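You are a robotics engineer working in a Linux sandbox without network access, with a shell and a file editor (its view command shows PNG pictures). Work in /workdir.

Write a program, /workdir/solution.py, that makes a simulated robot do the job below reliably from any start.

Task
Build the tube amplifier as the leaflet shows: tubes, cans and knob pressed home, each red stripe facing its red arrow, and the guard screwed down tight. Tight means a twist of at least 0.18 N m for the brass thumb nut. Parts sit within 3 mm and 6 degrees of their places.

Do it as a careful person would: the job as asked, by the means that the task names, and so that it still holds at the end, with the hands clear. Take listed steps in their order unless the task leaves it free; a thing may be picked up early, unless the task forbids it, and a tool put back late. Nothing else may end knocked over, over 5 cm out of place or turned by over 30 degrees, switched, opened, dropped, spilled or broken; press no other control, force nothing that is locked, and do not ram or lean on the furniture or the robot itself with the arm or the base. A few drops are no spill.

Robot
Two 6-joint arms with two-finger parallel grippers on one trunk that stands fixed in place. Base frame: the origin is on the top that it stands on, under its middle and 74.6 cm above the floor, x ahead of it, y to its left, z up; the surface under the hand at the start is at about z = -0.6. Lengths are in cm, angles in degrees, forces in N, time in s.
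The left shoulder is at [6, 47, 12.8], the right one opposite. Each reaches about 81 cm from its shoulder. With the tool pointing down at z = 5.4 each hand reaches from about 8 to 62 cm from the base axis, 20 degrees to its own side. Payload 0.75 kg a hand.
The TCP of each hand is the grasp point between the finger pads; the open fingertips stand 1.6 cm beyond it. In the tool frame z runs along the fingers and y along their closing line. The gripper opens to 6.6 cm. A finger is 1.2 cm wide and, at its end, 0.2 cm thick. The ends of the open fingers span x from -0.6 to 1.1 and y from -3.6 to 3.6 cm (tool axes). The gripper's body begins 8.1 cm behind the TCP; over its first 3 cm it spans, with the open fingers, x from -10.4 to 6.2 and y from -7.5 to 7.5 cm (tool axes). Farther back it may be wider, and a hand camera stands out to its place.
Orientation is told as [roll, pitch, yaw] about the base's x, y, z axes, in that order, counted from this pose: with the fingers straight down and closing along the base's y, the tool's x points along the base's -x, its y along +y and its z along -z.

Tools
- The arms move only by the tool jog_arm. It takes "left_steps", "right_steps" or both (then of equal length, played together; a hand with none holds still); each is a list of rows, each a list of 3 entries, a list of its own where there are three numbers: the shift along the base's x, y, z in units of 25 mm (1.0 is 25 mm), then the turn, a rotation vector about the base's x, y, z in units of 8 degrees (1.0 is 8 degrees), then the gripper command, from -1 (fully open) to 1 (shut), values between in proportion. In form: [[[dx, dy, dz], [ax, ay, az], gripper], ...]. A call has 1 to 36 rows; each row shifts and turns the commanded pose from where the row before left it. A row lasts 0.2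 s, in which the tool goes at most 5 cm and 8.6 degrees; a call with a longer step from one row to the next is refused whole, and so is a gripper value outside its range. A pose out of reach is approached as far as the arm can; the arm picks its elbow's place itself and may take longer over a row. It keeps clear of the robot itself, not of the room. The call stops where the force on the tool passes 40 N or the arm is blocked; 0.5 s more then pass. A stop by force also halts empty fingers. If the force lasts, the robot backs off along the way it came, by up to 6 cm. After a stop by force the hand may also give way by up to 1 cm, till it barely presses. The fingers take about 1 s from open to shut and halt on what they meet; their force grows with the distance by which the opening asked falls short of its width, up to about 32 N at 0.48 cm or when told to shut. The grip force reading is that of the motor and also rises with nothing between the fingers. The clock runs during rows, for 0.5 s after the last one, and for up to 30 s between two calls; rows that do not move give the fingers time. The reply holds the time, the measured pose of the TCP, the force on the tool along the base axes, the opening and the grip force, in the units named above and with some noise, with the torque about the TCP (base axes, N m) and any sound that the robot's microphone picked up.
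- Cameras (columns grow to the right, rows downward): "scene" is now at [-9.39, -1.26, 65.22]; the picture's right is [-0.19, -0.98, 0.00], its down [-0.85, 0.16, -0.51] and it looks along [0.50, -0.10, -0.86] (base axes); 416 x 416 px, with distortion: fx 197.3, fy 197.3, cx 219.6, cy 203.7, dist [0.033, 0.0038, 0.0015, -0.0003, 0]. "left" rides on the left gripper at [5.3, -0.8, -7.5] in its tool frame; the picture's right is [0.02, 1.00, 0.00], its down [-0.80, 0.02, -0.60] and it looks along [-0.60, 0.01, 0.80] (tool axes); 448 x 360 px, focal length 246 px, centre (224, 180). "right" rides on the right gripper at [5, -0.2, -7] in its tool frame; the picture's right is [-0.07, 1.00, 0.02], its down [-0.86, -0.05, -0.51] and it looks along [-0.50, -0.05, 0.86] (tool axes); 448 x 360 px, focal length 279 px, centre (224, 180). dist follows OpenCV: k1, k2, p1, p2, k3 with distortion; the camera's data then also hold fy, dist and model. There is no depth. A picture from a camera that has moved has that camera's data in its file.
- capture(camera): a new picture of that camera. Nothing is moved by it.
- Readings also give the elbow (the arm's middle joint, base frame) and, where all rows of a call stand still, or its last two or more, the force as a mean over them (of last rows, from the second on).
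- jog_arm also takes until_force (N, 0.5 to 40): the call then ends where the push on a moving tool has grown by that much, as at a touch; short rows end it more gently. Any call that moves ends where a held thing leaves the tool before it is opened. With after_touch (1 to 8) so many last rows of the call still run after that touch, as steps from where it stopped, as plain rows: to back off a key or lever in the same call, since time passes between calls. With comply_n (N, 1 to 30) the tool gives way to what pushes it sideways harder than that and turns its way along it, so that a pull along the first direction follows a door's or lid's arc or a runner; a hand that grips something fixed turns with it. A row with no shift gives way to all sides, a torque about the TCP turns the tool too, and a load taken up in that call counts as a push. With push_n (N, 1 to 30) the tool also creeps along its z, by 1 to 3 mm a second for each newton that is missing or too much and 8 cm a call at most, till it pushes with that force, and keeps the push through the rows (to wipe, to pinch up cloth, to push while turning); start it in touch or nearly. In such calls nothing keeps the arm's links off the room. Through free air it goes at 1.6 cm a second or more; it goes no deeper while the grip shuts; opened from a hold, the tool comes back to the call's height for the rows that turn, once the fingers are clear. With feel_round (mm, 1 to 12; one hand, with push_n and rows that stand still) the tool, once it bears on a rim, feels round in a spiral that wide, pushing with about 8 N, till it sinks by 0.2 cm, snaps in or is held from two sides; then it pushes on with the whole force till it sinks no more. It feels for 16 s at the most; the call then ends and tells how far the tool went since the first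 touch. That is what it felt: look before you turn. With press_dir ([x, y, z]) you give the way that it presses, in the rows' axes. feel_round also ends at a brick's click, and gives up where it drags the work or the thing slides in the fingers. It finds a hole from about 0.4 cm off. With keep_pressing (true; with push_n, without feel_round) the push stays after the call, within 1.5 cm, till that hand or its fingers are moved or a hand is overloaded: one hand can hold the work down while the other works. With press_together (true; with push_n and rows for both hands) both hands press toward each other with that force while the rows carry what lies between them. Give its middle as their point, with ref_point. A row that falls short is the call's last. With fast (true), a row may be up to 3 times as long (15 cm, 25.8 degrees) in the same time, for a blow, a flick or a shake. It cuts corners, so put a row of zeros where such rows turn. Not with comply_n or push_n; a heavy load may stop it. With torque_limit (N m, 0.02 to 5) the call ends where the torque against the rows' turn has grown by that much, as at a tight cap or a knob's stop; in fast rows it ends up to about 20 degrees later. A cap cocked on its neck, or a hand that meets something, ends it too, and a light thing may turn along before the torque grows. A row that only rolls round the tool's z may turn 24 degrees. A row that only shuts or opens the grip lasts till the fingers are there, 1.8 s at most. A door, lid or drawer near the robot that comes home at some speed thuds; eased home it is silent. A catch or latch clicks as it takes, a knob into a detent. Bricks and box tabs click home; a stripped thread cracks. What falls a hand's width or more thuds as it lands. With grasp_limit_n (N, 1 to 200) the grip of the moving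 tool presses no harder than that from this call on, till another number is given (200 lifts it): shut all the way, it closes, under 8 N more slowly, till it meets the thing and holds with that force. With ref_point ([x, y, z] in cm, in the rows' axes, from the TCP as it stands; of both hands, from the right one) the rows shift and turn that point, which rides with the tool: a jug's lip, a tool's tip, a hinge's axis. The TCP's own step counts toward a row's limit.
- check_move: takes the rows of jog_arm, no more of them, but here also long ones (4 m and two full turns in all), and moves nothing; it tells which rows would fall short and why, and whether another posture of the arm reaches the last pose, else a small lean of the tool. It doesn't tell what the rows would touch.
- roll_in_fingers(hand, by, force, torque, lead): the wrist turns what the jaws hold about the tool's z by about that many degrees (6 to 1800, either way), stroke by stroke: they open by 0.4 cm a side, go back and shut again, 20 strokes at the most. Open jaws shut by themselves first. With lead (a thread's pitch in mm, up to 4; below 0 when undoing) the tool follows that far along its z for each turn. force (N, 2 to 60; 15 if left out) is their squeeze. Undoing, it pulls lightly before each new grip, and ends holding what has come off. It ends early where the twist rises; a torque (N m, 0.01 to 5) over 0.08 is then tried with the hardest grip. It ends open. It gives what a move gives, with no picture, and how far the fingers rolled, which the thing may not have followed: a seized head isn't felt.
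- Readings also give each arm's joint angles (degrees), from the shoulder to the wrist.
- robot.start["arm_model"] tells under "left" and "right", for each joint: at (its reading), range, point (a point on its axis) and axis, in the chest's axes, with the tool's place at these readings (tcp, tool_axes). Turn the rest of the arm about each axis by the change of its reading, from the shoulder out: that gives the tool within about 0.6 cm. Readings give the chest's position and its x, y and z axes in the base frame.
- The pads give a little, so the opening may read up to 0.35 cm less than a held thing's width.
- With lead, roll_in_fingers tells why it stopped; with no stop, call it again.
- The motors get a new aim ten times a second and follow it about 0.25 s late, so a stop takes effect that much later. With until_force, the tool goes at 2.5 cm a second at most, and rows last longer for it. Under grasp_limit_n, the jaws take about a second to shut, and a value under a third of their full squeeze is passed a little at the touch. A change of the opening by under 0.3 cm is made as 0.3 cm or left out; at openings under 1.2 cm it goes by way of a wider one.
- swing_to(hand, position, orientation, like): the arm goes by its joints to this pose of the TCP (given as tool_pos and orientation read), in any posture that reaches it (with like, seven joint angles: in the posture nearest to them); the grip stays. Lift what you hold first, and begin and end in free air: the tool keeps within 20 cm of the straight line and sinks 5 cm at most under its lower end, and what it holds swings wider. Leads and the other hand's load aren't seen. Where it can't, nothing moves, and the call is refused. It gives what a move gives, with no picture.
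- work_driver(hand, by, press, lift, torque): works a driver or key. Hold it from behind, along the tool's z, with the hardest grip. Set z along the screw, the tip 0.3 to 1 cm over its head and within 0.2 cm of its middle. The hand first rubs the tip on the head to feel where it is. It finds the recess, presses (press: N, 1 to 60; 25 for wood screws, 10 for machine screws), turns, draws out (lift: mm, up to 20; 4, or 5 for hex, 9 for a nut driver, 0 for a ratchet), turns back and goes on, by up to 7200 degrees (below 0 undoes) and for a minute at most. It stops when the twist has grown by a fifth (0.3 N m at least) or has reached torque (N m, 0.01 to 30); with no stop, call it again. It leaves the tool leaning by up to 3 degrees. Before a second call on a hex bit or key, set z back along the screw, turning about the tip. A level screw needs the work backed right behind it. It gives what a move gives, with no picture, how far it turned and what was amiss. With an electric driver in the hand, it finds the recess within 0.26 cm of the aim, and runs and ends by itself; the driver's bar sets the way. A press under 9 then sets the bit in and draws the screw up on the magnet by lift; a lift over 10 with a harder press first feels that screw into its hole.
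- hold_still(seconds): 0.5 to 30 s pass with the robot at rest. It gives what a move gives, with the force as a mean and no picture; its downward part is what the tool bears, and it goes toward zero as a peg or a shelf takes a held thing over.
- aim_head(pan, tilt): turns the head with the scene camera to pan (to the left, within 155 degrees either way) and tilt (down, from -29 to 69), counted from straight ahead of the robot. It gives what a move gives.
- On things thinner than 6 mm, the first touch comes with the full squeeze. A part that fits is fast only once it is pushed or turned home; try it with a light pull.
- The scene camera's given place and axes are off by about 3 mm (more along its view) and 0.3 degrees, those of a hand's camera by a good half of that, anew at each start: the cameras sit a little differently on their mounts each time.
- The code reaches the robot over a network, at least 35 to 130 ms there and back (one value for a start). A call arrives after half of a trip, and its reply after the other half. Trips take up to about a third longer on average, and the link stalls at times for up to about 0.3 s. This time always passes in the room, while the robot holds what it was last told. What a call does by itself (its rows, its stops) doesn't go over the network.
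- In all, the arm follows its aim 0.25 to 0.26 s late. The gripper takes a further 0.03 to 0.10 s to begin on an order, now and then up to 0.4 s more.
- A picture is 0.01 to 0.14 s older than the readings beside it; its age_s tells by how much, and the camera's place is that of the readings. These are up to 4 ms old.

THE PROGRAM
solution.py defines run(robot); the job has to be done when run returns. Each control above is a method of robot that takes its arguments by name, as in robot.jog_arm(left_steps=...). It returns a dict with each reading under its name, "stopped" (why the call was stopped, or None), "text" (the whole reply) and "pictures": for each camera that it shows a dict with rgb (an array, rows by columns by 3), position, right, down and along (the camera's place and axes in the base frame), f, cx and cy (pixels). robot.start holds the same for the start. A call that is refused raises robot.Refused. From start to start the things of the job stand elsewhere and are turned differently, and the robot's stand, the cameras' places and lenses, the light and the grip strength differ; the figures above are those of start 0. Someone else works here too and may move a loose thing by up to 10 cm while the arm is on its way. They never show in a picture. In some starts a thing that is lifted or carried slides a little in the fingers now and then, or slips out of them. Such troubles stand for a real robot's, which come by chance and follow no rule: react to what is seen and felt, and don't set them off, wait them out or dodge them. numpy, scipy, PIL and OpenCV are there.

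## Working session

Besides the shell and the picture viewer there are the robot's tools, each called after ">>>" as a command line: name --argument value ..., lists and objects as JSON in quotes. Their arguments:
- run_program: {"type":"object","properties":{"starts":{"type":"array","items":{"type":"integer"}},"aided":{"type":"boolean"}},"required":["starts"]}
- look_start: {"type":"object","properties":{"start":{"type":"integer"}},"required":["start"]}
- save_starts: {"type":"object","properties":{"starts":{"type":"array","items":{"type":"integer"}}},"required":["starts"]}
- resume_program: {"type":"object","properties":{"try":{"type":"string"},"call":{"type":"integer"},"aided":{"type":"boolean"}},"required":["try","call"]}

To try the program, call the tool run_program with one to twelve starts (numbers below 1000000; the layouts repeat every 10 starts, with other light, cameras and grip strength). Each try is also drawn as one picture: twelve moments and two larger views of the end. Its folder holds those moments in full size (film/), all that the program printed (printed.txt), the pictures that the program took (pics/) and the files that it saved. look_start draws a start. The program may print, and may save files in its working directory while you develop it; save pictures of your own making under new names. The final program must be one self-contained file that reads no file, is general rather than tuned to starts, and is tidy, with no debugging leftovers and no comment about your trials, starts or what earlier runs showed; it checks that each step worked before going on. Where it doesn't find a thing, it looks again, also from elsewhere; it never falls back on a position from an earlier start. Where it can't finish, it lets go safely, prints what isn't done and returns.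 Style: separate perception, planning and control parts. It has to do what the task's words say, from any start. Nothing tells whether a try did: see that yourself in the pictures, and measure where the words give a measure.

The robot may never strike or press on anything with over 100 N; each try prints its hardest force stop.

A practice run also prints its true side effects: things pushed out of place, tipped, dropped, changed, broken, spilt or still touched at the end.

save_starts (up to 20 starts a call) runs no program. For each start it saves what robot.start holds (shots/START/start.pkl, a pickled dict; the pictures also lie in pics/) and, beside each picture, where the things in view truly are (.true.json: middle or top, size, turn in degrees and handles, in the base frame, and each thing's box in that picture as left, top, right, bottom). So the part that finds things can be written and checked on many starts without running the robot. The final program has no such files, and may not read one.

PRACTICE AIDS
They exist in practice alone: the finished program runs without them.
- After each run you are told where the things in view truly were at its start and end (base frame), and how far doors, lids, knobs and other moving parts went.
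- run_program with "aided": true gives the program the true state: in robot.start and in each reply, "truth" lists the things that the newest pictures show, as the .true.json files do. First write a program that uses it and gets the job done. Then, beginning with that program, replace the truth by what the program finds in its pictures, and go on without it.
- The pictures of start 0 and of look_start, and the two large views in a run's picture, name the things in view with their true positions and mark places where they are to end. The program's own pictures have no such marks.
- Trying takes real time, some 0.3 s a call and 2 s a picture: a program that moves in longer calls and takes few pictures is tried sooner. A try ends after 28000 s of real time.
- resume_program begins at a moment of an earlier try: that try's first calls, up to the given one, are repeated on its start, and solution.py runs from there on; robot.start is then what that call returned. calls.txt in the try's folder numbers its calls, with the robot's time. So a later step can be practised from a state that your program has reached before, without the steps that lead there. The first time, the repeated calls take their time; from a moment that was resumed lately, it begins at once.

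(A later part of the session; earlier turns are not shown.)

```bash
cd /workdir; cat src/85_fitting.py src/90_assembly.py
```

```text
# ======================================================================================
# Control: putting parts into their seats and fastening them
# ======================================================================================

class Fitter:
    TOUCH, FEEL, PRESS = 3, 6, 33               # N: a part is let down, felt into its seat, pressed on its top
    PUSH, SLIPPERY_PUSH = 22, 13                # N with a part between the fingers, and with a can

    def __init__(self, handler):
        self.handler = handler
        self.rig, self.lookout, self.planner, self.world = handler.rig, handler.lookout, handler.planner, handler.world

    def line_up(self, arm, seat):
        """Brings the held part over its seat; returns its pose in the seat as this hand sees it."""
        for last_try in (False, True):
            goal = self.planner.seating(arm, seat).pose
            self.rig.park(self.rig.other(arm))
            self.rig.reach(arm, shift(z=seat.entry + 1.8) @ goal @ arm.grip)
            view = self.lookout.look(arm)
            drift = self.lookout.drift(view)
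            show(view, [arm.load.kind, CHASSIS], [arm.load.pose, self.world.chassis], "hover")  #dev
            if not seat.kind.slender:
                self.lookout.measure_hold(arm, [view])
            if drift is not None:
                return shift_by(origin(drift @ goal - goal) * [1, 1, 0]) @ goal
            if last_try:
                return goal
            self.lookout.check_chassis()

    def feel(self, arm, mouth, hover, depth):
        """Lets the held part down toward a pose and so far beyond. Returns how far below it it gets."""
        part = arm.load
        arm.settle(arm.above(mouth @ arm.grip, hover), apply(inverse(arm.grip), self.world.scale * part.kind.leads().mean(0)))
        log("  hover", true_state(arm.robot, part))  #dev
        arm.dip(origin(arm.pose - mouth @ arm.grip)[2] + depth, self.TOUCH if part.kind is PILLAR else self.FEEL)
        return origin(mouth @ arm.grip - arm.pose)[2]

    def find_rim(self, arm, mouth):
        """The held part's pose at the seat's mouth, at the height at which it touches the rim.
        A pillar would only tip over the end of its rod, so it is not tried."""
        tool = mouth @ arm.grip
        if arm.load.kind is PILLAR:
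            arm.glide(arm.above(tool, 0.6), speed=0.5, rest=3)
            return mouth
        beside = shift_by(self.planner.roomier_side(arm, tool, 0.6 * unit(tool[:3, 1] * [1, 1, 0])))
        arm.glide(arm.above(beside @ tool, 0.8), speed=0.5, rest=3)
        depth = self.feel(arm, beside @ mouth, 0.8, 0.7)
        return shift(z=-max(depth, -0.7)) @ mouth if depth < 0.55 else mouth

    def enter(self, arm, seat, goal):
        """Feels for the place where the held part goes deeper than the seat's rim; returns the way there
        from where the seat was thought to be."""
        mouth = self.find_rim(arm, shift(z=self.world.scale * seat.entry) @ goal)
        search = HoleSearch()
        log("  rim", rel(arm, goal)[:3], true_state(arm.robot, arm.load))  #dev
        for _ in range(16):
            offset = search.next_offset()
            if arm.snapped:
                return offset
            arm.rise(origin(mouth - arm.load.pose)[2] + 0.55)
            entered = self.feel(arm, offset @ mouth, 0.5, seat.play + 0.2) > max(seat.play - 0.35, seat.play / 2)
            log("  felt", entered, rel(arm, goal)[:3], true_state(arm.robot, arm.load))  #dev
            if seat.kind is PILLAR:
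                entered &= self.is_round_rod(arm, goal)
            if entered:
                self.rig.park(self.rig.other(arm))
                return offset
            search.rule_out(origin(arm.load.pose - goal))
        raise Setback(f"the {seat.name} did not go in")

    def is_round_rod(self, arm, goal):
        """Looks how the held pillar has turned between the fingers, and whether its foot is still at the rod."""
        return norm(self.foot_offset(arm, goal)[:2]) < 0.6

    def foot_offset(self, arm, goal):
        """Measures anew how far the held part's foot is from its place in the seat."""
        arm.relax()
        self.lookout.measure_hold(arm, self.lookout.watch(arm))
        return origin(arm.load.pose - goal)

    def push_in(self, arm, seat, goal):
        """Pushes the held part down. If the hand gets all the way without a snap, the part has slid
        between the fingers, and may not be in its seat at all."""
        part = arm.load
        arm.dip(origin(part.pose - goal)[2] + 0.9, self.SLIPPERY_PUSH if part.kind is CAN else self.PUSH, arm.q)
        if not arm.snapped and origin(part.pose - goal)[2] < 0.15:
            offset = self.foot_offset(arm, goal)
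            self.rig.park(self.rig.other(arm))
            if norm(offset[:2]) > 0.6 or offset[2] > seat.entry - 0.12:
                raise Setback(f"the {seat.name} stands on the rim of its seat")

    def insert(self, arm, seat):
        """Puts the held part into its seat and lets go of it."""
        part, goal = arm.load, self.line_up(arm, seat)
        arm.snapped = False
        try:
            felt = self.enter(arm, seat, goal) @ goal
            if origin(part.pose - goal)[2] > 2:
                arm.glide(shift(z=0.9) @ felt @ arm.grip, speed=0.7, rest=2)
            if seat.fastening == "press":
                self.push_in(arm, seat, goal)
        except Setback:
            if arm.load:
                arm.glide(shift(z=seat.entry + 1.5 - origin(part.pose - goal)[2]) @ arm.pose, speed=0.7, rest=2)
            raise
        if seat.fastening == "rest":
            arm.dip(origin(part.pose - goal)[2] + 0.5, self.TOUCH)
        elif seat.fastening == "screw":
            goal = shift(z=seat.entry - seat.play - 0.2) @ goal
        log("  pushed", rel(arm, goal)[:3], true_state(arm.robot, part))  #dev
        part.seat, part.snapped, part.pose = seat, arm.snapped, goal
        arm.load, arm.snapped = None, False
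        self.handler.let_go(arm)
        log("  released", true_state(arm.robot, part))  #dev

    def secure(self, part):
        """Makes sure that a part in its seat is home, by the means that the seat calls for."""
        means = {"press": self.press_home, "rest": self.rests_well, "screw": self.screw_down}
        part.home = means[part.seat.fastening](part)
        if not part.home:
            raise Setback(f"the {part.seat.name} is not home", part)
        part.pose = self.world.seat_pose(part.seat)

    def rests_well(self, part, height=0.6):
        """Looks whether a part stands upright in its seat, less than this height above its place."""
        if not self.lookout.confirm(part) or not self.world.has_entered(part, part.seat):
            raise Setback(f"the {part.seat.name} is not in its seat", part)
        misfit = self.world.misfit(part, part.seat)
        log("  misfit", np.array(misfit), true_state(self.rig.robot, part))  #dev
        return misfit.above < height and misfit.lean < 4.2

    def press_home(self, part):
        """True once the part has snapped in, or is seen to be home after the hardest press. A can may
        snap in askew, so it is looked at as well."""
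        for _ in range(3):
            if part.snapped and part.kind is not CAN or self.rests_well(part) and part.snapped:
                return True
            self.press_top(part)
        return self.rests_well(part, 0.6 if part.snapped else 0.25)

    def press_top(self, part):
        """Presses on the middle of a part's top with the fingertips, and brings it upright under the load."""
        _, _, arm, grip, opening = self.planner.pressing(part)
        leaning = shift_by(self.world.scale * part.kind.length * axis_of(part.pose) * [1, 1, 0])
        tool = shift(z=0.4) @ self.world.seat_pose(part.seat) @ grip
        log("  top", arm.hand, desc(grip), origin(leaning))  #dev
        self.rig.park(self.rig.other(arm))
        arm.set_opening(opening)
        self.rig.reach(arm, tool @ shift(z=-2.0))
        tool = self.as_seen(arm, tool)
        arm.glide(arm.above(leaning @ tool, 0.9), speed=0.4, rest=3)
        arm.settle(arm.above(leaning @ tool, 0.9), FINGER[0, 0] * Z, tolerance=0.08)
        arm.dip(2.2, self.PUSH if part.snapped else self.PRESS, arm.kinematics.joints(tool))
        part.snapped, arm.snapped = part.snapped or arm.snapped, False
        arm.back_off()
        log("  pressed", true_state(arm.robot, part))  #dev

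    def as_seen(self, arm, tool):
        """A tool pose at the chassis, moved to where this hand's camera shows the chassis to be."""
        drift = self.lookout.drift(self.lookout.look(arm))
        return tool if drift is None else shift_by(origin(drift @ tool - tool) * [1, 1, 0]) @ tool

    def screw_down(self, part):
        tight = NutRunner(self.lookout, part, self.planner.turning(part)).screw_down()
        self.lookout.check_chassis()
        return tight and self.rests_well(part, 0.4)


class NutRunner:
    """Screws down a thumb nut that sits on its rod, with the last joint of one arm."""

    SNUG, TIGHT, AMPLE = 0.15, 0.23, 0.3     # N m
    PITCH, MOST_TURNS = 0.09, 10

    def __init__(self, lookout, nut, turning):
        self.lookout, self.rig, self.nut = lookout, lookout.rig, nut
        _, self.arm, self.way, self.opening = turning
        self.span = abs(self.way[-1, 5] - self.way[0, 5])
        self.home = self.rig.world.seat_pose(nut.seat)
        middle = self.arm.kinematics.tool(self.way[len(self.way) // 2])
        self.tool = middle @ shift(-FINGER_MIDDLE * (1 - self.span / 300))
        log("  screw", self.arm.hand, self.span, round(angle_between(axis_of(self.tool), -Z)), self.way[0].round())  #dev

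    def hold(self):
        """The pose of the tool round the nut as it is now seen."""
        self.lookout.follow_nut(self.arm, self.nut)
        tool = shift_by(origin(self.nut.pose - self.home) * [1, 1, 0]) @ self.tool
        return tool @ turn("z", heading((inverse(tool) @ self.arm.pose)[:3, 0]))

    def come_down(self):
        """Brings the open fingers round the nut from above, with the motors' aim known exactly."""
        self.rig.reach(self.arm, self.arm.above(self.tool, 2.8))
        self.arm.anchor()
        self.arm.glide(self.hold(), speed=0.5, rest=3)

    def grip(self):
        """Turns the open fingers back and shuts them on the nut. False if they are not well round it."""
        arm = self.arm
        arm.roll(arm.kinematics.side * (self.way[0, 5] - arm.q[5]))
        arm.relax()
        hold = self.hold()
        arm.settle(hold, (FINGER[0, 0] - 0.6) * Z, tolerance=0.07)
        if norm(origin(arm.pose - hold)) > 0.45:
            log("    skipped", origin(arm.pose - hold))  #dev
            return False
        self.state = lambda: origin(arm.pose - hold) @ hold[:3, :3]; self.before = self.state()  #dev
        arm.set_opening(0.0)
        self.shut, self.q = self.state(), arm.q  #dev
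        if arm.opening < 1.5:
            self.leave()
            raise Setback(f"the fingers did not shut on the {self.nut.seat.name}", self.nut)
        return True

    def release(self):
        log("    turn", round(self.arm.twist(), 2), self.before, self.shut, self.state(), (self.arm.q - self.q)[:5].round(1), true_state(self.arm.robot, self.nut))  #dev
        self.arm.relax()
        self.arm.set_opening(self.opening)

    def leave(self):
        self.arm.set_opening(self.opening)
        self.arm.rise(3.0)

    def run_down(self):
        """Turns the nut on, stroke by stroke. True once it begins to resist."""
        for _ in range(int(self.MOST_TURNS * 360 / self.span)):
            if self.grip():
                free = self.arm.roll(self.span, speed=2.2, torque_limit=self.SNUG)
                self.release()
                height = origin(self.nut.pose - self.home)[2]
                self.nut.pose = shift(z=-min(height, self.PITCH * self.span / 360)) @ self.nut.pose
                if not free:
                    return True
        return False

    def wring(self):
        """Turns the held nut on in small steps, till the twist is ample or the pads begin to slip.
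        Returns the greatest twist that the nut stood."""
        arm, place, turned, twists = self.arm, origin(self.arm.pose), 0.0, [0.0]
        while turned < 30 and twists[-1] < self.AMPLE and norm(origin(arm.pose) - place) < 0.35:
            step = 0.8 if len(twists) < 3 or twists[-1] > self.TIGHT else 1.5 if twists[-1] > 0.1 else 3.0
            arm.roll(step, speed=0.5)
            turned += step
            twists.append((arm.twist() - arm.torque @ axis_of(arm.pose)) / 2)
            self.pairs = getattr(self, "pairs", [])[:len(twists) - 2] + [f"{100 * arm.twist():.0f}/{-100 * arm.torque @ axis_of(arm.pose):.0f}"]  #dev
            if self.SNUG < max(twists) > twists[-1] + 0.05:
                break
        log("      tw", *self.pairs)  #dev
        return max(twists)

    def tighten(self):
        """True once the nut has stood a tight twist under two grips; False if it turns freely again."""
        twists = []
        for _ in range(7):
            if self.grip():
                twists.append(self.wring())
                self.release()
                if len(twists) > 1 and sorted(twists)[-2] > self.TIGHT:
                    return True
                if max(twists[-2:]) < self.SNUG:
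                    break
        return False

    def screw_down(self):
        """True once the nut is tight."""
        self.rig.park(self.rig.other(self.arm))
        self.arm.set_opening(self.opening)
        for _ in range(4):
            self.come_down()
            resists = self.run_down()
            tight = resists and self.tighten()
            self.leave()
            if tight or not resists:
                log("  screwed", tight, true_state(self.arm.robot, self.nut))  #dev
                return tight
        return False
# ======================================================================================
# The job
# ======================================================================================

class Assembly:
    ATTEMPTS = 6

    def __init__(self, robot):
        self.rig = Rig(robot)
        self.lookout = Lookout(self.rig)
        self.mishaps = Setback, robot.Refused
        self.world = self.handler = self.fitter = None

    def prepare(self):
        for arm in self.rig.arms.values():
            arm.follow([PARKED])
        TAG[0] = "cal"  #dev
        self.lookout.find_work()
        TAG[0] = "survey"  #dev
        self.lookout.find_parts()
        self.world = self.rig.world
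        self.handler = Handler(self.rig, self.lookout, Planner(list(self.rig.arms.values()), self.world))
        self.fitter = Fitter(self.handler)

    def fill(self, seat):
        """Gets a part into this seat and, if it can, home there, recovering from setbacks."""
        TAG[0] = seat.name; log("==", seat.name, self.rig.robot.n, self.rig.robot.clock, len(_SHOWN))  #dev
        doubtful = None
        for attempt in range(self.ATTEMPTS):
            try:
                self.lookout.check_chassis()
                if doubtful:
                    self.trace(doubtful, seat)
                    doubtful = None
                if attempt in (2, 4):
                    self.handler.empty_hands()
                if not self.world.occupant(seat):
                    self.fitter.insert(self.handler.bring(seat), seat)
                return self.fitter.secure(self.world.occupant(seat))
            except self.mishaps as mishap:
                print(f"{seat.name}: {mishap}")
                log("SETBACK", self.rig.robot.n, len(_SHOWN), mishap, [f.name for f in traceback.extract_tb(mishap.__traceback__)][1:])  #dev
                doubtful = getattr(mishap, "part", None) or doubtful
        if not self.world.occupant(seat):
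            raise Setback(f"the {seat.name} could not be fitted")

    def trace(self, part, seat):
        """Finds out what has become of a part that was meant for the seat."""
        world, last_known = self.world, part.pose
        if part not in world.parts:
            return
        if norm(origin(last_known - world.seat_pose(seat))[:2]) < 6:
            part.pose = shift(z=0.3) @ world.seat_pose(seat)
            if self.lookout.confirm(part) and world.has_entered(part, seat):
                part.seat = seat
                return
        part.seat, part.snapped, part.pose = None, False, last_known
        self.lookout.search_near(part)

    def withdraw(self):
        """Sets down what is still held and takes both hands away from the work."""
        steps = [self.handler.empty_hands] if self.handler else []
        steps += [lambda arm=arm: self.rig.park(arm) for arm in self.rig.arms.values() if self.rig.world]
        for step in steps:
            try:
                step()
            except self.mishaps as mishap:
                print(f"While withdrawing: {mishap}")

    def unfinished(self):
        done = [part.seat for part in self.world.parts if part.home] if self.world else []
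        return [seat.name for seat in SEATS if not any(seat is other for other in done)]


def run(robot):
    assembly = Assembly(robot)
    try:
        assembly.prepare()
        for seat in SEATS:
            assembly.fill(seat)
    except assembly.mishaps as mishap:
        print(f"Giving up: {mishap}")
    assembly.withdraw()
    unfinished = assembly.unfinished()
    print("Not done: " + ", ".join(unfinished) if unfinished else "The amplifier is built.")
```

```bash
cd /workdir; cat src/26_world.py src/32_finding.py src/35_calibration.py
```

```text
# ======================================================================================
# Models: what is known of the work
# ======================================================================================

# how far a part's foot is beside and above its place, and by how much the part leans
Misfit = namedtuple("Misfit", "aside above lean")


@dataclass(eq=False)
class Part:
    kind: object
    pose: np.ndarray
    seat: Seat = None           # where it has been put in
    snapped: bool = False       # it has been heard to snap in there
    home: bool = False          # it has been made sure to be home there
    oriented: bool = False      # its x axis is known to point at its stripe

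    @property
    def yields(self):
        """Whether a finger may brush it without harm."""
        return not self.seat and (self.kind.squat or self.kind is GUARD or abs(self.pose[2, 2]) < 0.6)


@dataclass
class World:
    scale: float
    chassis: np.ndarray
    board: np.ndarray
    parts: list = field(default_factory=list)

    def placed(self, solids, pose):
        return [solid.scaled(self.scale).moved(pose) for solid in solids]

    def shape_of(self, part):
        return self.placed(part.kind.solids(), part.pose)

    def balls_of(self, part):
        return self.scale * part.kind.balls()

    def seat_pose(self, seat):
        return self.chassis @ sized(seat.pose, self.scale)

    def move_chassis(self, pose):
        for part in self.parts:
            if part.seat:
                part.pose = pose @ inverse(self.chassis) @ part.pose
        self.chassis = pose

    def misfit(self, part, seat):
        """How a part sits in a seat, however it is turned there."""
        poses = inverse(self.seat_pose(seat)) @ part.pose @ sized(part.kind.symmetries(), self.scale)
        feet = self.scale * part.kind.leads() * [1, 1, 0]
        offsets, leans = apply(poses, feet) - feet, angle_between(axis_of(poses), Z)
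        best = np.argmin(norm(offsets).max(1) + leans / 30)
        return Misfit(norm(offsets[best, :, :2]).max(), offsets[best, :, 2].max(), leans[best])

    def has_entered(self, part, seat):
        aside, above, lean = self.misfit(part, seat)
        return aside < 0.85 and above < min(seat.entry - 0.2, 1.0) and lean < 20

    def occupant(self, seat):
        return next((part for part in self.parts if part.seat is seat), None)

    def loose(self, kind):
        return [part for part in self.parts if part.kind is kind and not part.seat]

    def shapes(self, *ignored):
        return [solid for part in self.parts if part not in ignored for solid in self.shape_of(part)]

    def fixtures(self):
        return self.placed(BOARD.solids(), self.board) + self.placed(CHASSIS.solids(), self.chassis)

    def obstacles(self, *ignored):
        return STAND + self.fixtures() + self.shapes(*ignored)

    def screens(self, *ignored):
        """What may hide a part from a camera."""
        return (self.placed([CHASSIS.body(), *CHASSIS.screens()], self.chassis)
                + self.placed(BOARD.screens(), self.board) + self.shapes(*ignored))

    def clutter(self, points, ways):
        """How ill things at these points stand out when seen from along the ways: 0 against the
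        felt, more against the table, and 1 against anything else."""
        behind = points - ways * (points[..., 2:] - origin(self.board)[2]) / np.maximum(ways[..., 2:], 0.01)
        felt = self.placed(BOARD.levels(), self.board)[1].distance(behind) < 0.1
        busy = (np.abs(behind[:, 0] - 31) > 25) | (np.abs(behind[:, 1]) > 45)
        for solid in self.screens():
            busy |= solid.grown(1.5).hides(behind, points - 4 * ways)
        return np.where(busy, 1.0, np.where(felt, 0.0, 0.25))

    def rack_holes(self):
        return apply(self.board, self.scale * (BOARD.RACK + np.array(BOARD.HOLES) * [1, 1, 0]))

    def ground(self, points):
        """The height of the table, board, rack or chassis under each point."""
        heights = np.full(points.shape[:-1], -np.inf)
        for level in self.placed(BOARD.levels()[:3], self.board) + self.placed([CHASSIS.body()], self.chassis):
            inside = (np.abs((points - origin(level.pose)) @ level.pose[:3, :2]) < level.half[:2]).all(-1)
            heights = np.where(inside, origin(level.pose)[2] + level.half[2], heights)
        return heights
# ======================================================================================
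# Perception: finding the chassis, the board and the loose parts
# ======================================================================================

def patch_scores(view, shape, scale, poses):
    """For each pose, the correlation of the shape's colour patches with the picture."""
    expected = shape.PATCHES[:, 3:].ravel()
    scores = []
    for first in range(0, len(poses), 2000):
        pixels = view.pixels(apply(poses[first:first + 2000], scale * shape.PATCHES[:, :3]))
        seen = sample(view.image, pixels)[..., :3].reshape(len(pixels), -1)
        scores.append(unit(seen - seen.mean(1, keepdims=True)) @ unit(expected - expected.mean()))
    return np.concatenate(scores)


def rough_poses(view, shape, scale, middle, reach, turn_step):
    """The likeliest level poses of a big shape within reach of a point, the best one first."""
    x, y, yaw = grid(*(np.arange(-r, r, 1.5) for r in reach), np.arange(0, 360, turn_step))
    poses = shift_by(middle) @ shift(x, y) @ turn("z", yaw)
    scores = patch_scores(view, shape, scale, poses)
    dx, dy, dyaw = grid(np.linspace(-1.5, 1.5, 7), np.linspace(-1.5, 1.5, 7), np.linspace(-1, 1, 7) * turn_step)
    found = []
    for _ in range(6):
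        best = np.argmax(scores)
        near = poses[best] @ shift(dx, dy) @ turn("z", dyaw)
        fine = patch_scores(view, shape, scale, near)
        found.append((fine.max(), near[np.argmax(fine)]))
        scores[(np.hypot(x - x[best], y - y[best]) < 4) & (np.abs(wrap(yaw - yaw[best])) < 2.5 * turn_step)] = -1
    return [pose for _, pose in sorted(found, key=lambda entry: -entry[0])]


def fit_level(shape, scale, guess, views, screens=(), middle=np.zeros(3)):
    """Fits a big, level shape that may be some cm off from the guess, and turned a little about a middle."""
    dx, dy, yaw = grid(np.arange(-3, 3.1, 0.5), np.arange(-3, 3.1, 0.5), np.arange(-8, 8.1, 1.0))
    poses = guess @ shift_by(scale * middle) @ shift(dx, dy) @ turn("z", yaw) @ shift_by(-scale * middle)
    scores = sum(edge_scores(view, visible_edges(shape, scale, guess, view, screens), poses, 2.5)
                 for view in views if view.sees(apply(guess, scale * shape.PATCHES[:24, :3])).any())
    return fit_shape(shape, scale, poses[np.argmax(scores)], views, [2, 2, 0.3, 0.01, 0.01, 3], (12, 9, 6, 4, 3), screens)


def free_spots(world, middle, reach, ignored=(), spacing=0.4):
    """A grid of the points on the ground round a middle that nothing known takes up."""
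    x, y = grid(*(np.arange(-r, r, spacing) for r in reach))
    spots = np.column_stack([x + middle[0], y + middle[1], np.zeros(len(x))])
    spots[:, 2] = world.ground(spots)
    taken = (world.placed(CHASSIS.solids(), world.chassis) + world.placed([BOARD.leaflet()], world.board)
             + [solid.grown(-0.5) for solid in STAND] + world.shapes(*ignored))
    return spots[clearance(np.column_stack([spots + Z, np.full(len(x), 0.7)])[:, None], taken, 0.1) > 0]


def nearest_views(views, points, screens, count):
    """The views that show the points best."""
    merits = [view.sees(points, screens).mean() ** 2 / norm(view.eye - points[0]) for view in views]
    return [views[k] for k in np.argsort(merits)[::-1][:count] if merits[k] > 0.5 * max(merits)]


def colour_pattern(kind, scale, attitude):
    """What a part shows from above: finishes, their points and weights. Beside the part, its main
    finish counts against it."""
    skin = [band for band in kind.skin(apply(inverse(attitude), 100 * Z)) if band[2] > 0.45]
    total = sum(weight for _, _, weight in skin)
    pattern = [(finish, scale * points, weight / total) for finish, points, weight in skin]
    finish, points, _ = max(pattern, key=lambda entry: entry[2])
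    x, y = grid(*[np.arange(-14, 14, 0.2)] * 2)
    level = points.mean(0) + np.column_stack([x, y]) @ attitude[:2, :3]
    beside = level[np.abs(kind.solids()[0].scaled(scale).distance(level) - 0.6) < 0.1]
    return pattern + [(finish, beside[::len(beside) // 13 | 1], -1.0)]


def colour_scores(world, pattern, poses, views):
    """For each pose, how well the pictures show the pattern."""
    middles = apply(poses, pattern[-1][1].mean(0))
    total, weight = np.zeros(len(poses)), np.full(len(poses), 0.25)
    for view in views:
        seen = view.sees(middles)
        seen[seen] = view.sees(middles[seen], world.screens()[:2])
        nearness = (30 / norm(middles[seen] - view.eye)) ** 2 * unit(view.eye - middles[seen])[:, 2] ** 2
        weight[seen] += nearness
        for finish, points, share in pattern if seen.any() else ():
            shown = sample(view.presence(finish), view.pixels(apply(poses[seen], points)))
            total[seen] += nearness * share * shown.mean(1)
    return total / weight


def likely_poses(world, kind, attitudes, views, spots, count):
    """The poses on the spots at which the pictures' colours agree best with a part. The spots are
    first sifted by those points of its pattern that hardly move as it turns."""
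    attitudes = sized(attitudes, world.scale)
    pattern = colour_pattern(kind, world.scale, attitudes[0])
    core = []
    for finish, points, share in pattern:
        points = apply(attitudes[0], points)
        core.append((finish, apply(turn("z", np.arange(0, 360, 60)), points[np.argmin(norm(points[:, :2]))]), share))
    promise = colour_scores(world, core, shift_by(spots), views)
    poses = (shift_by(spots[np.argsort(-promise)[:150 * count]])[:, None] @ attitudes).reshape(-1, 4, 4)
    scores = colour_scores(world, pattern, poses, views)
    middles = apply(poses, world.scale * origin(kind.solids()[0].pose))
    for _ in range(count):
        best = np.argmax(scores)
        if scores[best] <= 0:
            return
        yield poses[best]
        alike = np.abs(dot(poses[:, :3, 1], poses[best, :3, 1])) > 0.8
        scores *= np.where(norm(middles - middles[best]) < 2.0, np.where(alike, 0, 0.6), 1)


def search_pose(kind, scale, guess, views, spread, pivot, screens=()):
    """Fits a part that may be off from the guess by the spread, along and about the pivot's axes."""
    scatter = np.random.default_rng(0).normal(0, 1, (400, 6)) * spread
    scatter[0] = 0
    pose = guess
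    for share, blur in ((1.0, 3.0), (0.7, 1.5), (0.4, 1.5), (0.2, 0.8)):
        poses = pose @ pivot @ twist(share * scatter) @ inverse(pivot)
        scores = sum(edge_scores(view, choose(visible_edges(kind, scale, pose, view, screens), slice(None, None, 2)),
                                 poses, blur) for view in views)
        pose = poses[np.argmax(scores)]
    return fit_shape(kind, scale, guess, views, spread, (4, 3, 2), screens, pose, pivot)


def pin_stripes(view, kind, scale, pose, screens):
    """Short lines along a part's pins, as far as they show in the view."""
    eye = apply(inverse(pose), view.eye)
    across = unit(np.cross(Z, eye))
    lines = join([line_edge(scale * (offset * across + kind.bottom * Z), scale * (offset * across - 0.1 * Z),
                            across, ANY_COLOUR, 3) for offset in np.linspace(-1, 1, 11) * kind.pins.radius])
    return choose(lines, view.sees(apply(pose, lines.points), [*screens, kind.solids()[0].scaled(scale).moved(pose)]))


def copper_glow(view, kind, scale, pose, screens):
    """Whether a tube's glass is warmer where its wires should be than farther up, and whether that shows."""
    points = apply(pose @ shift(z=scale * (kind.wires + np.array([0, 2.0]))), 0.25 * np.r_[np.eye(3), -np.eye(3)])
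    warmth = (sample(view.image, view.pixels(points)) @ [1, -0.5, -0.5, 0]).mean(1)
    return np.array([np.tanh((warmth[0] - warmth[1]) / 6), 1]) * view.sees(points.reshape(-1, 3), screens).all()


def sheen(view, kind, scale, pose, screens):
    """Whether a polished part shows bands of light along it, and how much of it shows."""
    around = turn("z", heading(apply(inverse(pose), view.eye)) + np.arange(-45, 46, 15))[:, :3, 0]
    points = apply(pose @ shift(z=scale * kind.length * np.linspace(0.1, 0.9, 7)), scale * kind.radius * around)
    seen = view.sees(points[:, 3], screens)
    bands = np.tanh(np.ptp(sample(view.image, view.pixels(points)) @ BRIGHT, axis=1) / 25) ** 2
    return np.array([bands @ seen, seen.sum()])


def likeness(kind, scale, pose, views, screens=()):
    """How well the pictures bear out a part at this pose, from 0 to about 1: the product of what
    its outline, colours, pins, wires and polish say. Each of these is kept as a sum and a count."""
    clues = outline, colours, pins, wires, polish = np.array([[0, 15], [0, 1e-6], [2, 6], [0.1, 0.1], [1, 1]])
    for view in views:
        poses = shift_by(np.column_stack(grid(*[np.linspace(-0.14, 0.14, 5)] * 2)) @ view.pose[:3, :2].T) @ pose
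        edges = visible_edges(kind, scale, pose, view, screens)
        scores = edge_scores(view, edges, poses, 0.8)
        best = poses[np.argmax(scores)]
        outline += scores.max(), len(edges.points)
        for finish, points, weight in kind.skin(apply(inverse(best), view.eye) / scale):
            points = apply(best, scale * points)
            seen = weight * view.sees(points, screens)
            colours += np.mean(seen * finish.chance(sample(view.image, view.pixels(points)))), seen.mean()
        if kind.pins:
            stripes = pin_stripes(view, kind, scale, best, screens)
            pins += max(edge_scores(view, stripes, best[None], 0.3)[0], 0), len(stripes.points)
        if kind.wires:
            wires += copper_glow(view, kind, scale, best, screens)
        if kind is PILLAR and abs(pose[2, 2]) < 0.3:
            polish += sheen(view, kind, scale, best, screens)
    likeness.clues = clues  #dev
    outline, colours, pins, wires, polish = np.maximum(clues[:, 0] / clues[:, 1], 0)
    return outline * colours * min(0.5 + 1.5 * pins, 1) * (0.5 + 0.5 * wires) * polish / kind.plainness


def stripe_bearing(scale, pose, views, screens):
    """How far round from a large tube's x axis its red stripe lies, and how squarely it was seen:
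    0 if not at all, 1 if it faced a camera."""
    bearings = np.arange(-180, 180, 1.0)
    found = []
    for view in views:
        poses = fit_shape(LARGE_TUBE, scale, pose, [view], [0.1, 0.1, 0.03, 0.3, 0.3, 0.01], (3, 2),
                          screens).pose @ turn("z", bearings)
        points = apply(poses, scale * STRIPE)
        squareness = dot(unit(view.eye - points[:, 0]), poses[:, :3, 0])
        seen = view.sees(points.reshape(-1, 3), screens).reshape(points.shape[:2]) & (squareness[:, None] > 0.03)
        rgb = sample(view.image, view.pixels(points))[..., :3]
        redness = (seen * (rgb[..., 0] - rgb[..., 1:].max(-1)) / (rgb[..., 0] + 25)).sum(1) / (seen.sum(1) + 0.5)
        peak = np.argmax(redness)
        if redness[peak] > 0.22:
            apart = wrap(bearings - bearings[peak])
            weights = np.maximum(redness - redness[peak] / 2, 0) * (np.abs(apart) < 25)
            whole = seen[np.abs(apart) < 14].any(1).all()
            found.append((bearings[peak] + np.average(apart, weights=weights),
                          squareness[peak] / squareness.max() * (1.0 if whole else 0.2)))
        log("    stripe", round(redness[peak], 2), np.round(found[-1:], 1))  #dev
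    if not found:
        return 0.0, 0.0
    angles, merits = np.transpose(found)
    return heading(merits ** 4 @ turn("z", angles)[:, :3, 0]), merits.max()


Sight = namedtuple("Sight", "likeness kind pose")


def landmarks(kind, scale, pose):
    """The middle of a part and points all round it."""
    body = kind.solids()[0].scaled(scale).moved(pose)
    return apply(body.pose, body.half * np.array([0 * X, X, -X, Y, -Y, Z, -Z]))


def either_end(kind, scale, pose):
    """A part's pose, and the one in which it takes up the same room the other way round."""
    body = kind.solids()[0].scaled(scale).pose
    return pose @ body @ turn("x", [0, 180]) @ inverse(body)


def recognise(kind, scale, guess, views, screens, reversal=1.0):
    """The best sight of a resting part near the guess. `reversal` weighs that it lies the other way round."""
    lying = abs(guess[2, 2]) < 0.6
    spread = [1, 0.5, 0.4, 1, 2, 3] if kind is GUARD else [0.35, 0.35, 0.6 if lying else 0.25, 8, 8, 0.01]
    sights = []
    for start in either_end(kind, scale, guess)[:2 if lying else 1]:
        pose = search_pose(kind, scale, start, views, spread, kind.solids()[0].scaled(scale).pose, screens).pose
        sights.append(Sight(likeness(kind, scale, pose, views, screens), kind, pose))
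    return sights[-1] if reversal * sights[-1].likeness > sights[0].likeness else sights[0]


def squared_up(kind, pose, tool):
    """The pose that a part takes when flat fingers shut on it."""
    pads = tool @ shift(FINGER_MIDDLE, 0, 0.7)
    local = inverse(pads) @ pose
    spine = 0 if kind is GUARD else 2
    along = local[:3, spine]
    touched = origin(local) - along * (origin(local) @ along)
    turned = twist([0, 0, 0, *np.degrees(np.cross(along, unit(along * [1, 0, 1])))])
    return pads @ shift_by(touched * [1, 0, 1]) @ turned @ shift_by(-touched) @ local


def held_sight(kind, scale, guess, tool, view, screens, spread):
    """The sight of a held part that may be off from the guess by the spread, along and about the pads' axes."""
    pads = tool @ shift(FINGER_MIDDLE, 0, 1.0)
    pose = search_pose(kind, scale, guess, [view], spread, inverse(guess) @ pads, screens).pose
    return Sight(likeness(kind, scale, pose, [view], screens), kind, pose)


def between_pads(kind, scale, guess, tool, view, screens, doubt):
    """The best sight of a part that may have slid between the pads. `doubt` is how far the hand itself
    may be from where it is known to be in this view."""
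    pads = tool @ shift(FINGER_MIDDLE, 0, 1.0)
    slight, wide = np.hypot([[0.15, 0.06, 0.15, 0.6, 2, 0.6], [0.35, 0.08, 0.35, 0.8, 6, 0.8]], doubt * np.repeat([1, 3], 3))
    steady = held_sight(kind, scale, guess, tool, view, screens, slight)
    ways, leans = grid([-1, 0, 1] if kind.slender else [0], [-13, 0, 13])
    slid = max((held_sight(kind, scale, start, tool, view, screens, wide)
                for start in pads @ turn("y", leans) @ inverse(pads) @ guess @ shift(z=ways)),
               key=lambda sight: sight.likeness)
    between_pads.scores = steady.likeness, slid.likeness  #dev
    return slid if slid.likeness > 1.3 * steady.likeness + 0.1 else steady


def sights_of(world, kind, views, spots, count, ignored=()):
    """Poses at which a part of this kind may rest on the spots, the likeliest one first."""
    screens = world.screens(*ignored)
    guesses = [(chance, guess) for chance, attitudes in kind.attitudes()
               for guess in likely_poses(world, kind, attitudes, views, spots, round(count * chance ** 2))]
    if kind.pins:
        guesses += [(1.0, shift_by(hole)) for hole in world.rack_holes() if norm(spots - hole).min() < 1]
    sights = []
    for chance, guess in guesses:
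        chosen = nearest_views(views, landmarks(kind, world.scale, guess), screens, 3)
        if chosen:
            sight = recognise(kind, world.scale, guess, chosen, screens)
            sights.append(sight._replace(likeness=chance * sight.likeness))
    return sorted(sights, key=lambda sight: -sight.likeness)


def distinct_parts(world, sights, wanted):
    """Of the sights, the likeliest ones that take up no common room, as many of each kind as wanted.
    Small tubes come last, since their outline also fits within a large one."""
    parts = []
    sights = [sight for sight in sights if sight.likeness > sight.kind.doubt]
    for sight in sorted(sights, key=lambda sight: (sight.kind is SMALL_TUBE, -sight.likeness)):
        points = landmarks(sight.kind, world.scale, sight.pose)
        core = (points + points[0]) / 2
        free = all(world.shape_of(part)[0].distance(core).min() > 0 for part in parts)
        if free and sum(part.kind is sight.kind for part in parts) < wanted.count(sight.kind):
            parts.append(Part(sight.kind, sight.pose))
            parts[-1].l = sight.likeness  #dev
    return parts
# ======================================================================================
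# Perception: calibration of arms and hand cameras on the board and the chassis
# ======================================================================================

# seen: a shape at nominal size in the camera's frame;
# target: 0 for the board, then one number for each place at which the chassis has stood
Sighting = namedtuple("Sighting", "hand motors seen information target")


class Calibration:
    """Finds joint offsets, camera mounts, the tilt of the arms' feet, the kit's scale and its poses together."""

    # how far an arm may be off: joint offsets, then shift and turn of its foot and of its camera
    ARM_SPREAD = np.r_[[0.7, 0.7, 0.7, 3, 3, 3], [0.15, 0.15, 0.15, 0.35, 0.35, 0.01], [0.2] * 6]
    ENCODER_NOISE = 0.035

    def __init__(self, arms, world):
        self.arms, self.world = arms, world
        self.first_scale = world.scale
        self.guesses = [world.board, world.chassis]
        self.sightings = []
        self.state = np.zeros(2 * len(self.ARM_SPREAD) + 2 + 3 * len(self.guesses))

    def adopt(self, state):
        """Sets the arms and the world to this state; returns the targets' poses in it."""
        for arm, values in zip(self.arms.values(), state[:36].reshape(2, -1)):
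            arm.kinematics.offset, foot, mount = np.split(self.ARM_SPREAD * values, 3)
            arm.kinematics.foot = shift_by(arm.kinematics.shoulder) @ twist(foot)
            arm.mount = arm.given_mount @ twist(mount)
        self.world.scale = self.first_scale * (1 + 0.04 * state[36])
        x, y, yaw = state[38:].reshape(-1, 3).T
        poses = np.array(self.guesses) @ shift(2 * x, 2 * y) @ turn("z", 4 * yaw)
        poses[:, 2, 3] = self.guesses[0][2, 3] + state[37]
        poses[1:, 2, 3] += CHASSIS.HEIGHT * self.world.scale
        self.world.board = poses[0]
        self.world.move_chassis(poses[-1])
        return poses

    def add_place(self, chassis):
        """Notes that the chassis has been moved to about this pose."""
        self.guesses.append(chassis)
        self.state = np.r_[self.state, 0, 0, 0]
        self.adopt(self.state)

    def add(self, arm, motors, view, shape, fit):
        seen = inverse(view.pose) @ fit.pose
        seen[:3, 3] /= self.world.scale
        wobble = arm.kinematics.jacobian(motors, origin(fit.pose)) * self.ENCODER_NOISE
        back = fit.pose[:3, :3].T
        wobble = np.vstack([back @ np.radians(wobble[:3]), back @ wobble[3:]])
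        covariance = (np.linalg.inv(fit.information + 1e-3 * np.eye(6)) + wobble @ wobble.T
                      + np.diag(np.square([0.01, 0.01, 0.02, 0.05, 0.05, 0.02])))
        target = 0 if shape is BOARD else len(self.guesses) - 1
        self.sightings.append(Sighting(arm.hand, motors, seen, np.linalg.inv(covariance), target))

    def solve(self):
        roots = np.array([np.linalg.cholesky(s.information).T for s in self.sightings])
        motors = np.array([s.motors for s in self.sightings])
        hands = np.array([s.hand for s in self.sightings])

        def residuals(state):
            poses = self.adopt(state)
            seen = np.array([s.seen for s in self.sightings])
            seen[:, :3, 3] *= self.world.scale
            for hand, arm in self.arms.items():
                own = hands == hand
                seen[own] = arm.camera(motors[own] + arm.kinematics.offset) @ seen[own]
            errors = untwist(inverse(poses[[s.target for s in self.sightings]]) @ seen)
            return np.concatenate([(roots @ errors[..., None]).ravel(), state])

        self.state = least_squares(residuals, self.state, loss="soft_l1", f_scale=2.5, max_nfev=10).x
        self.misfit = residuals(self.state)[:-len(self.state)].reshape(-1, 6)
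```

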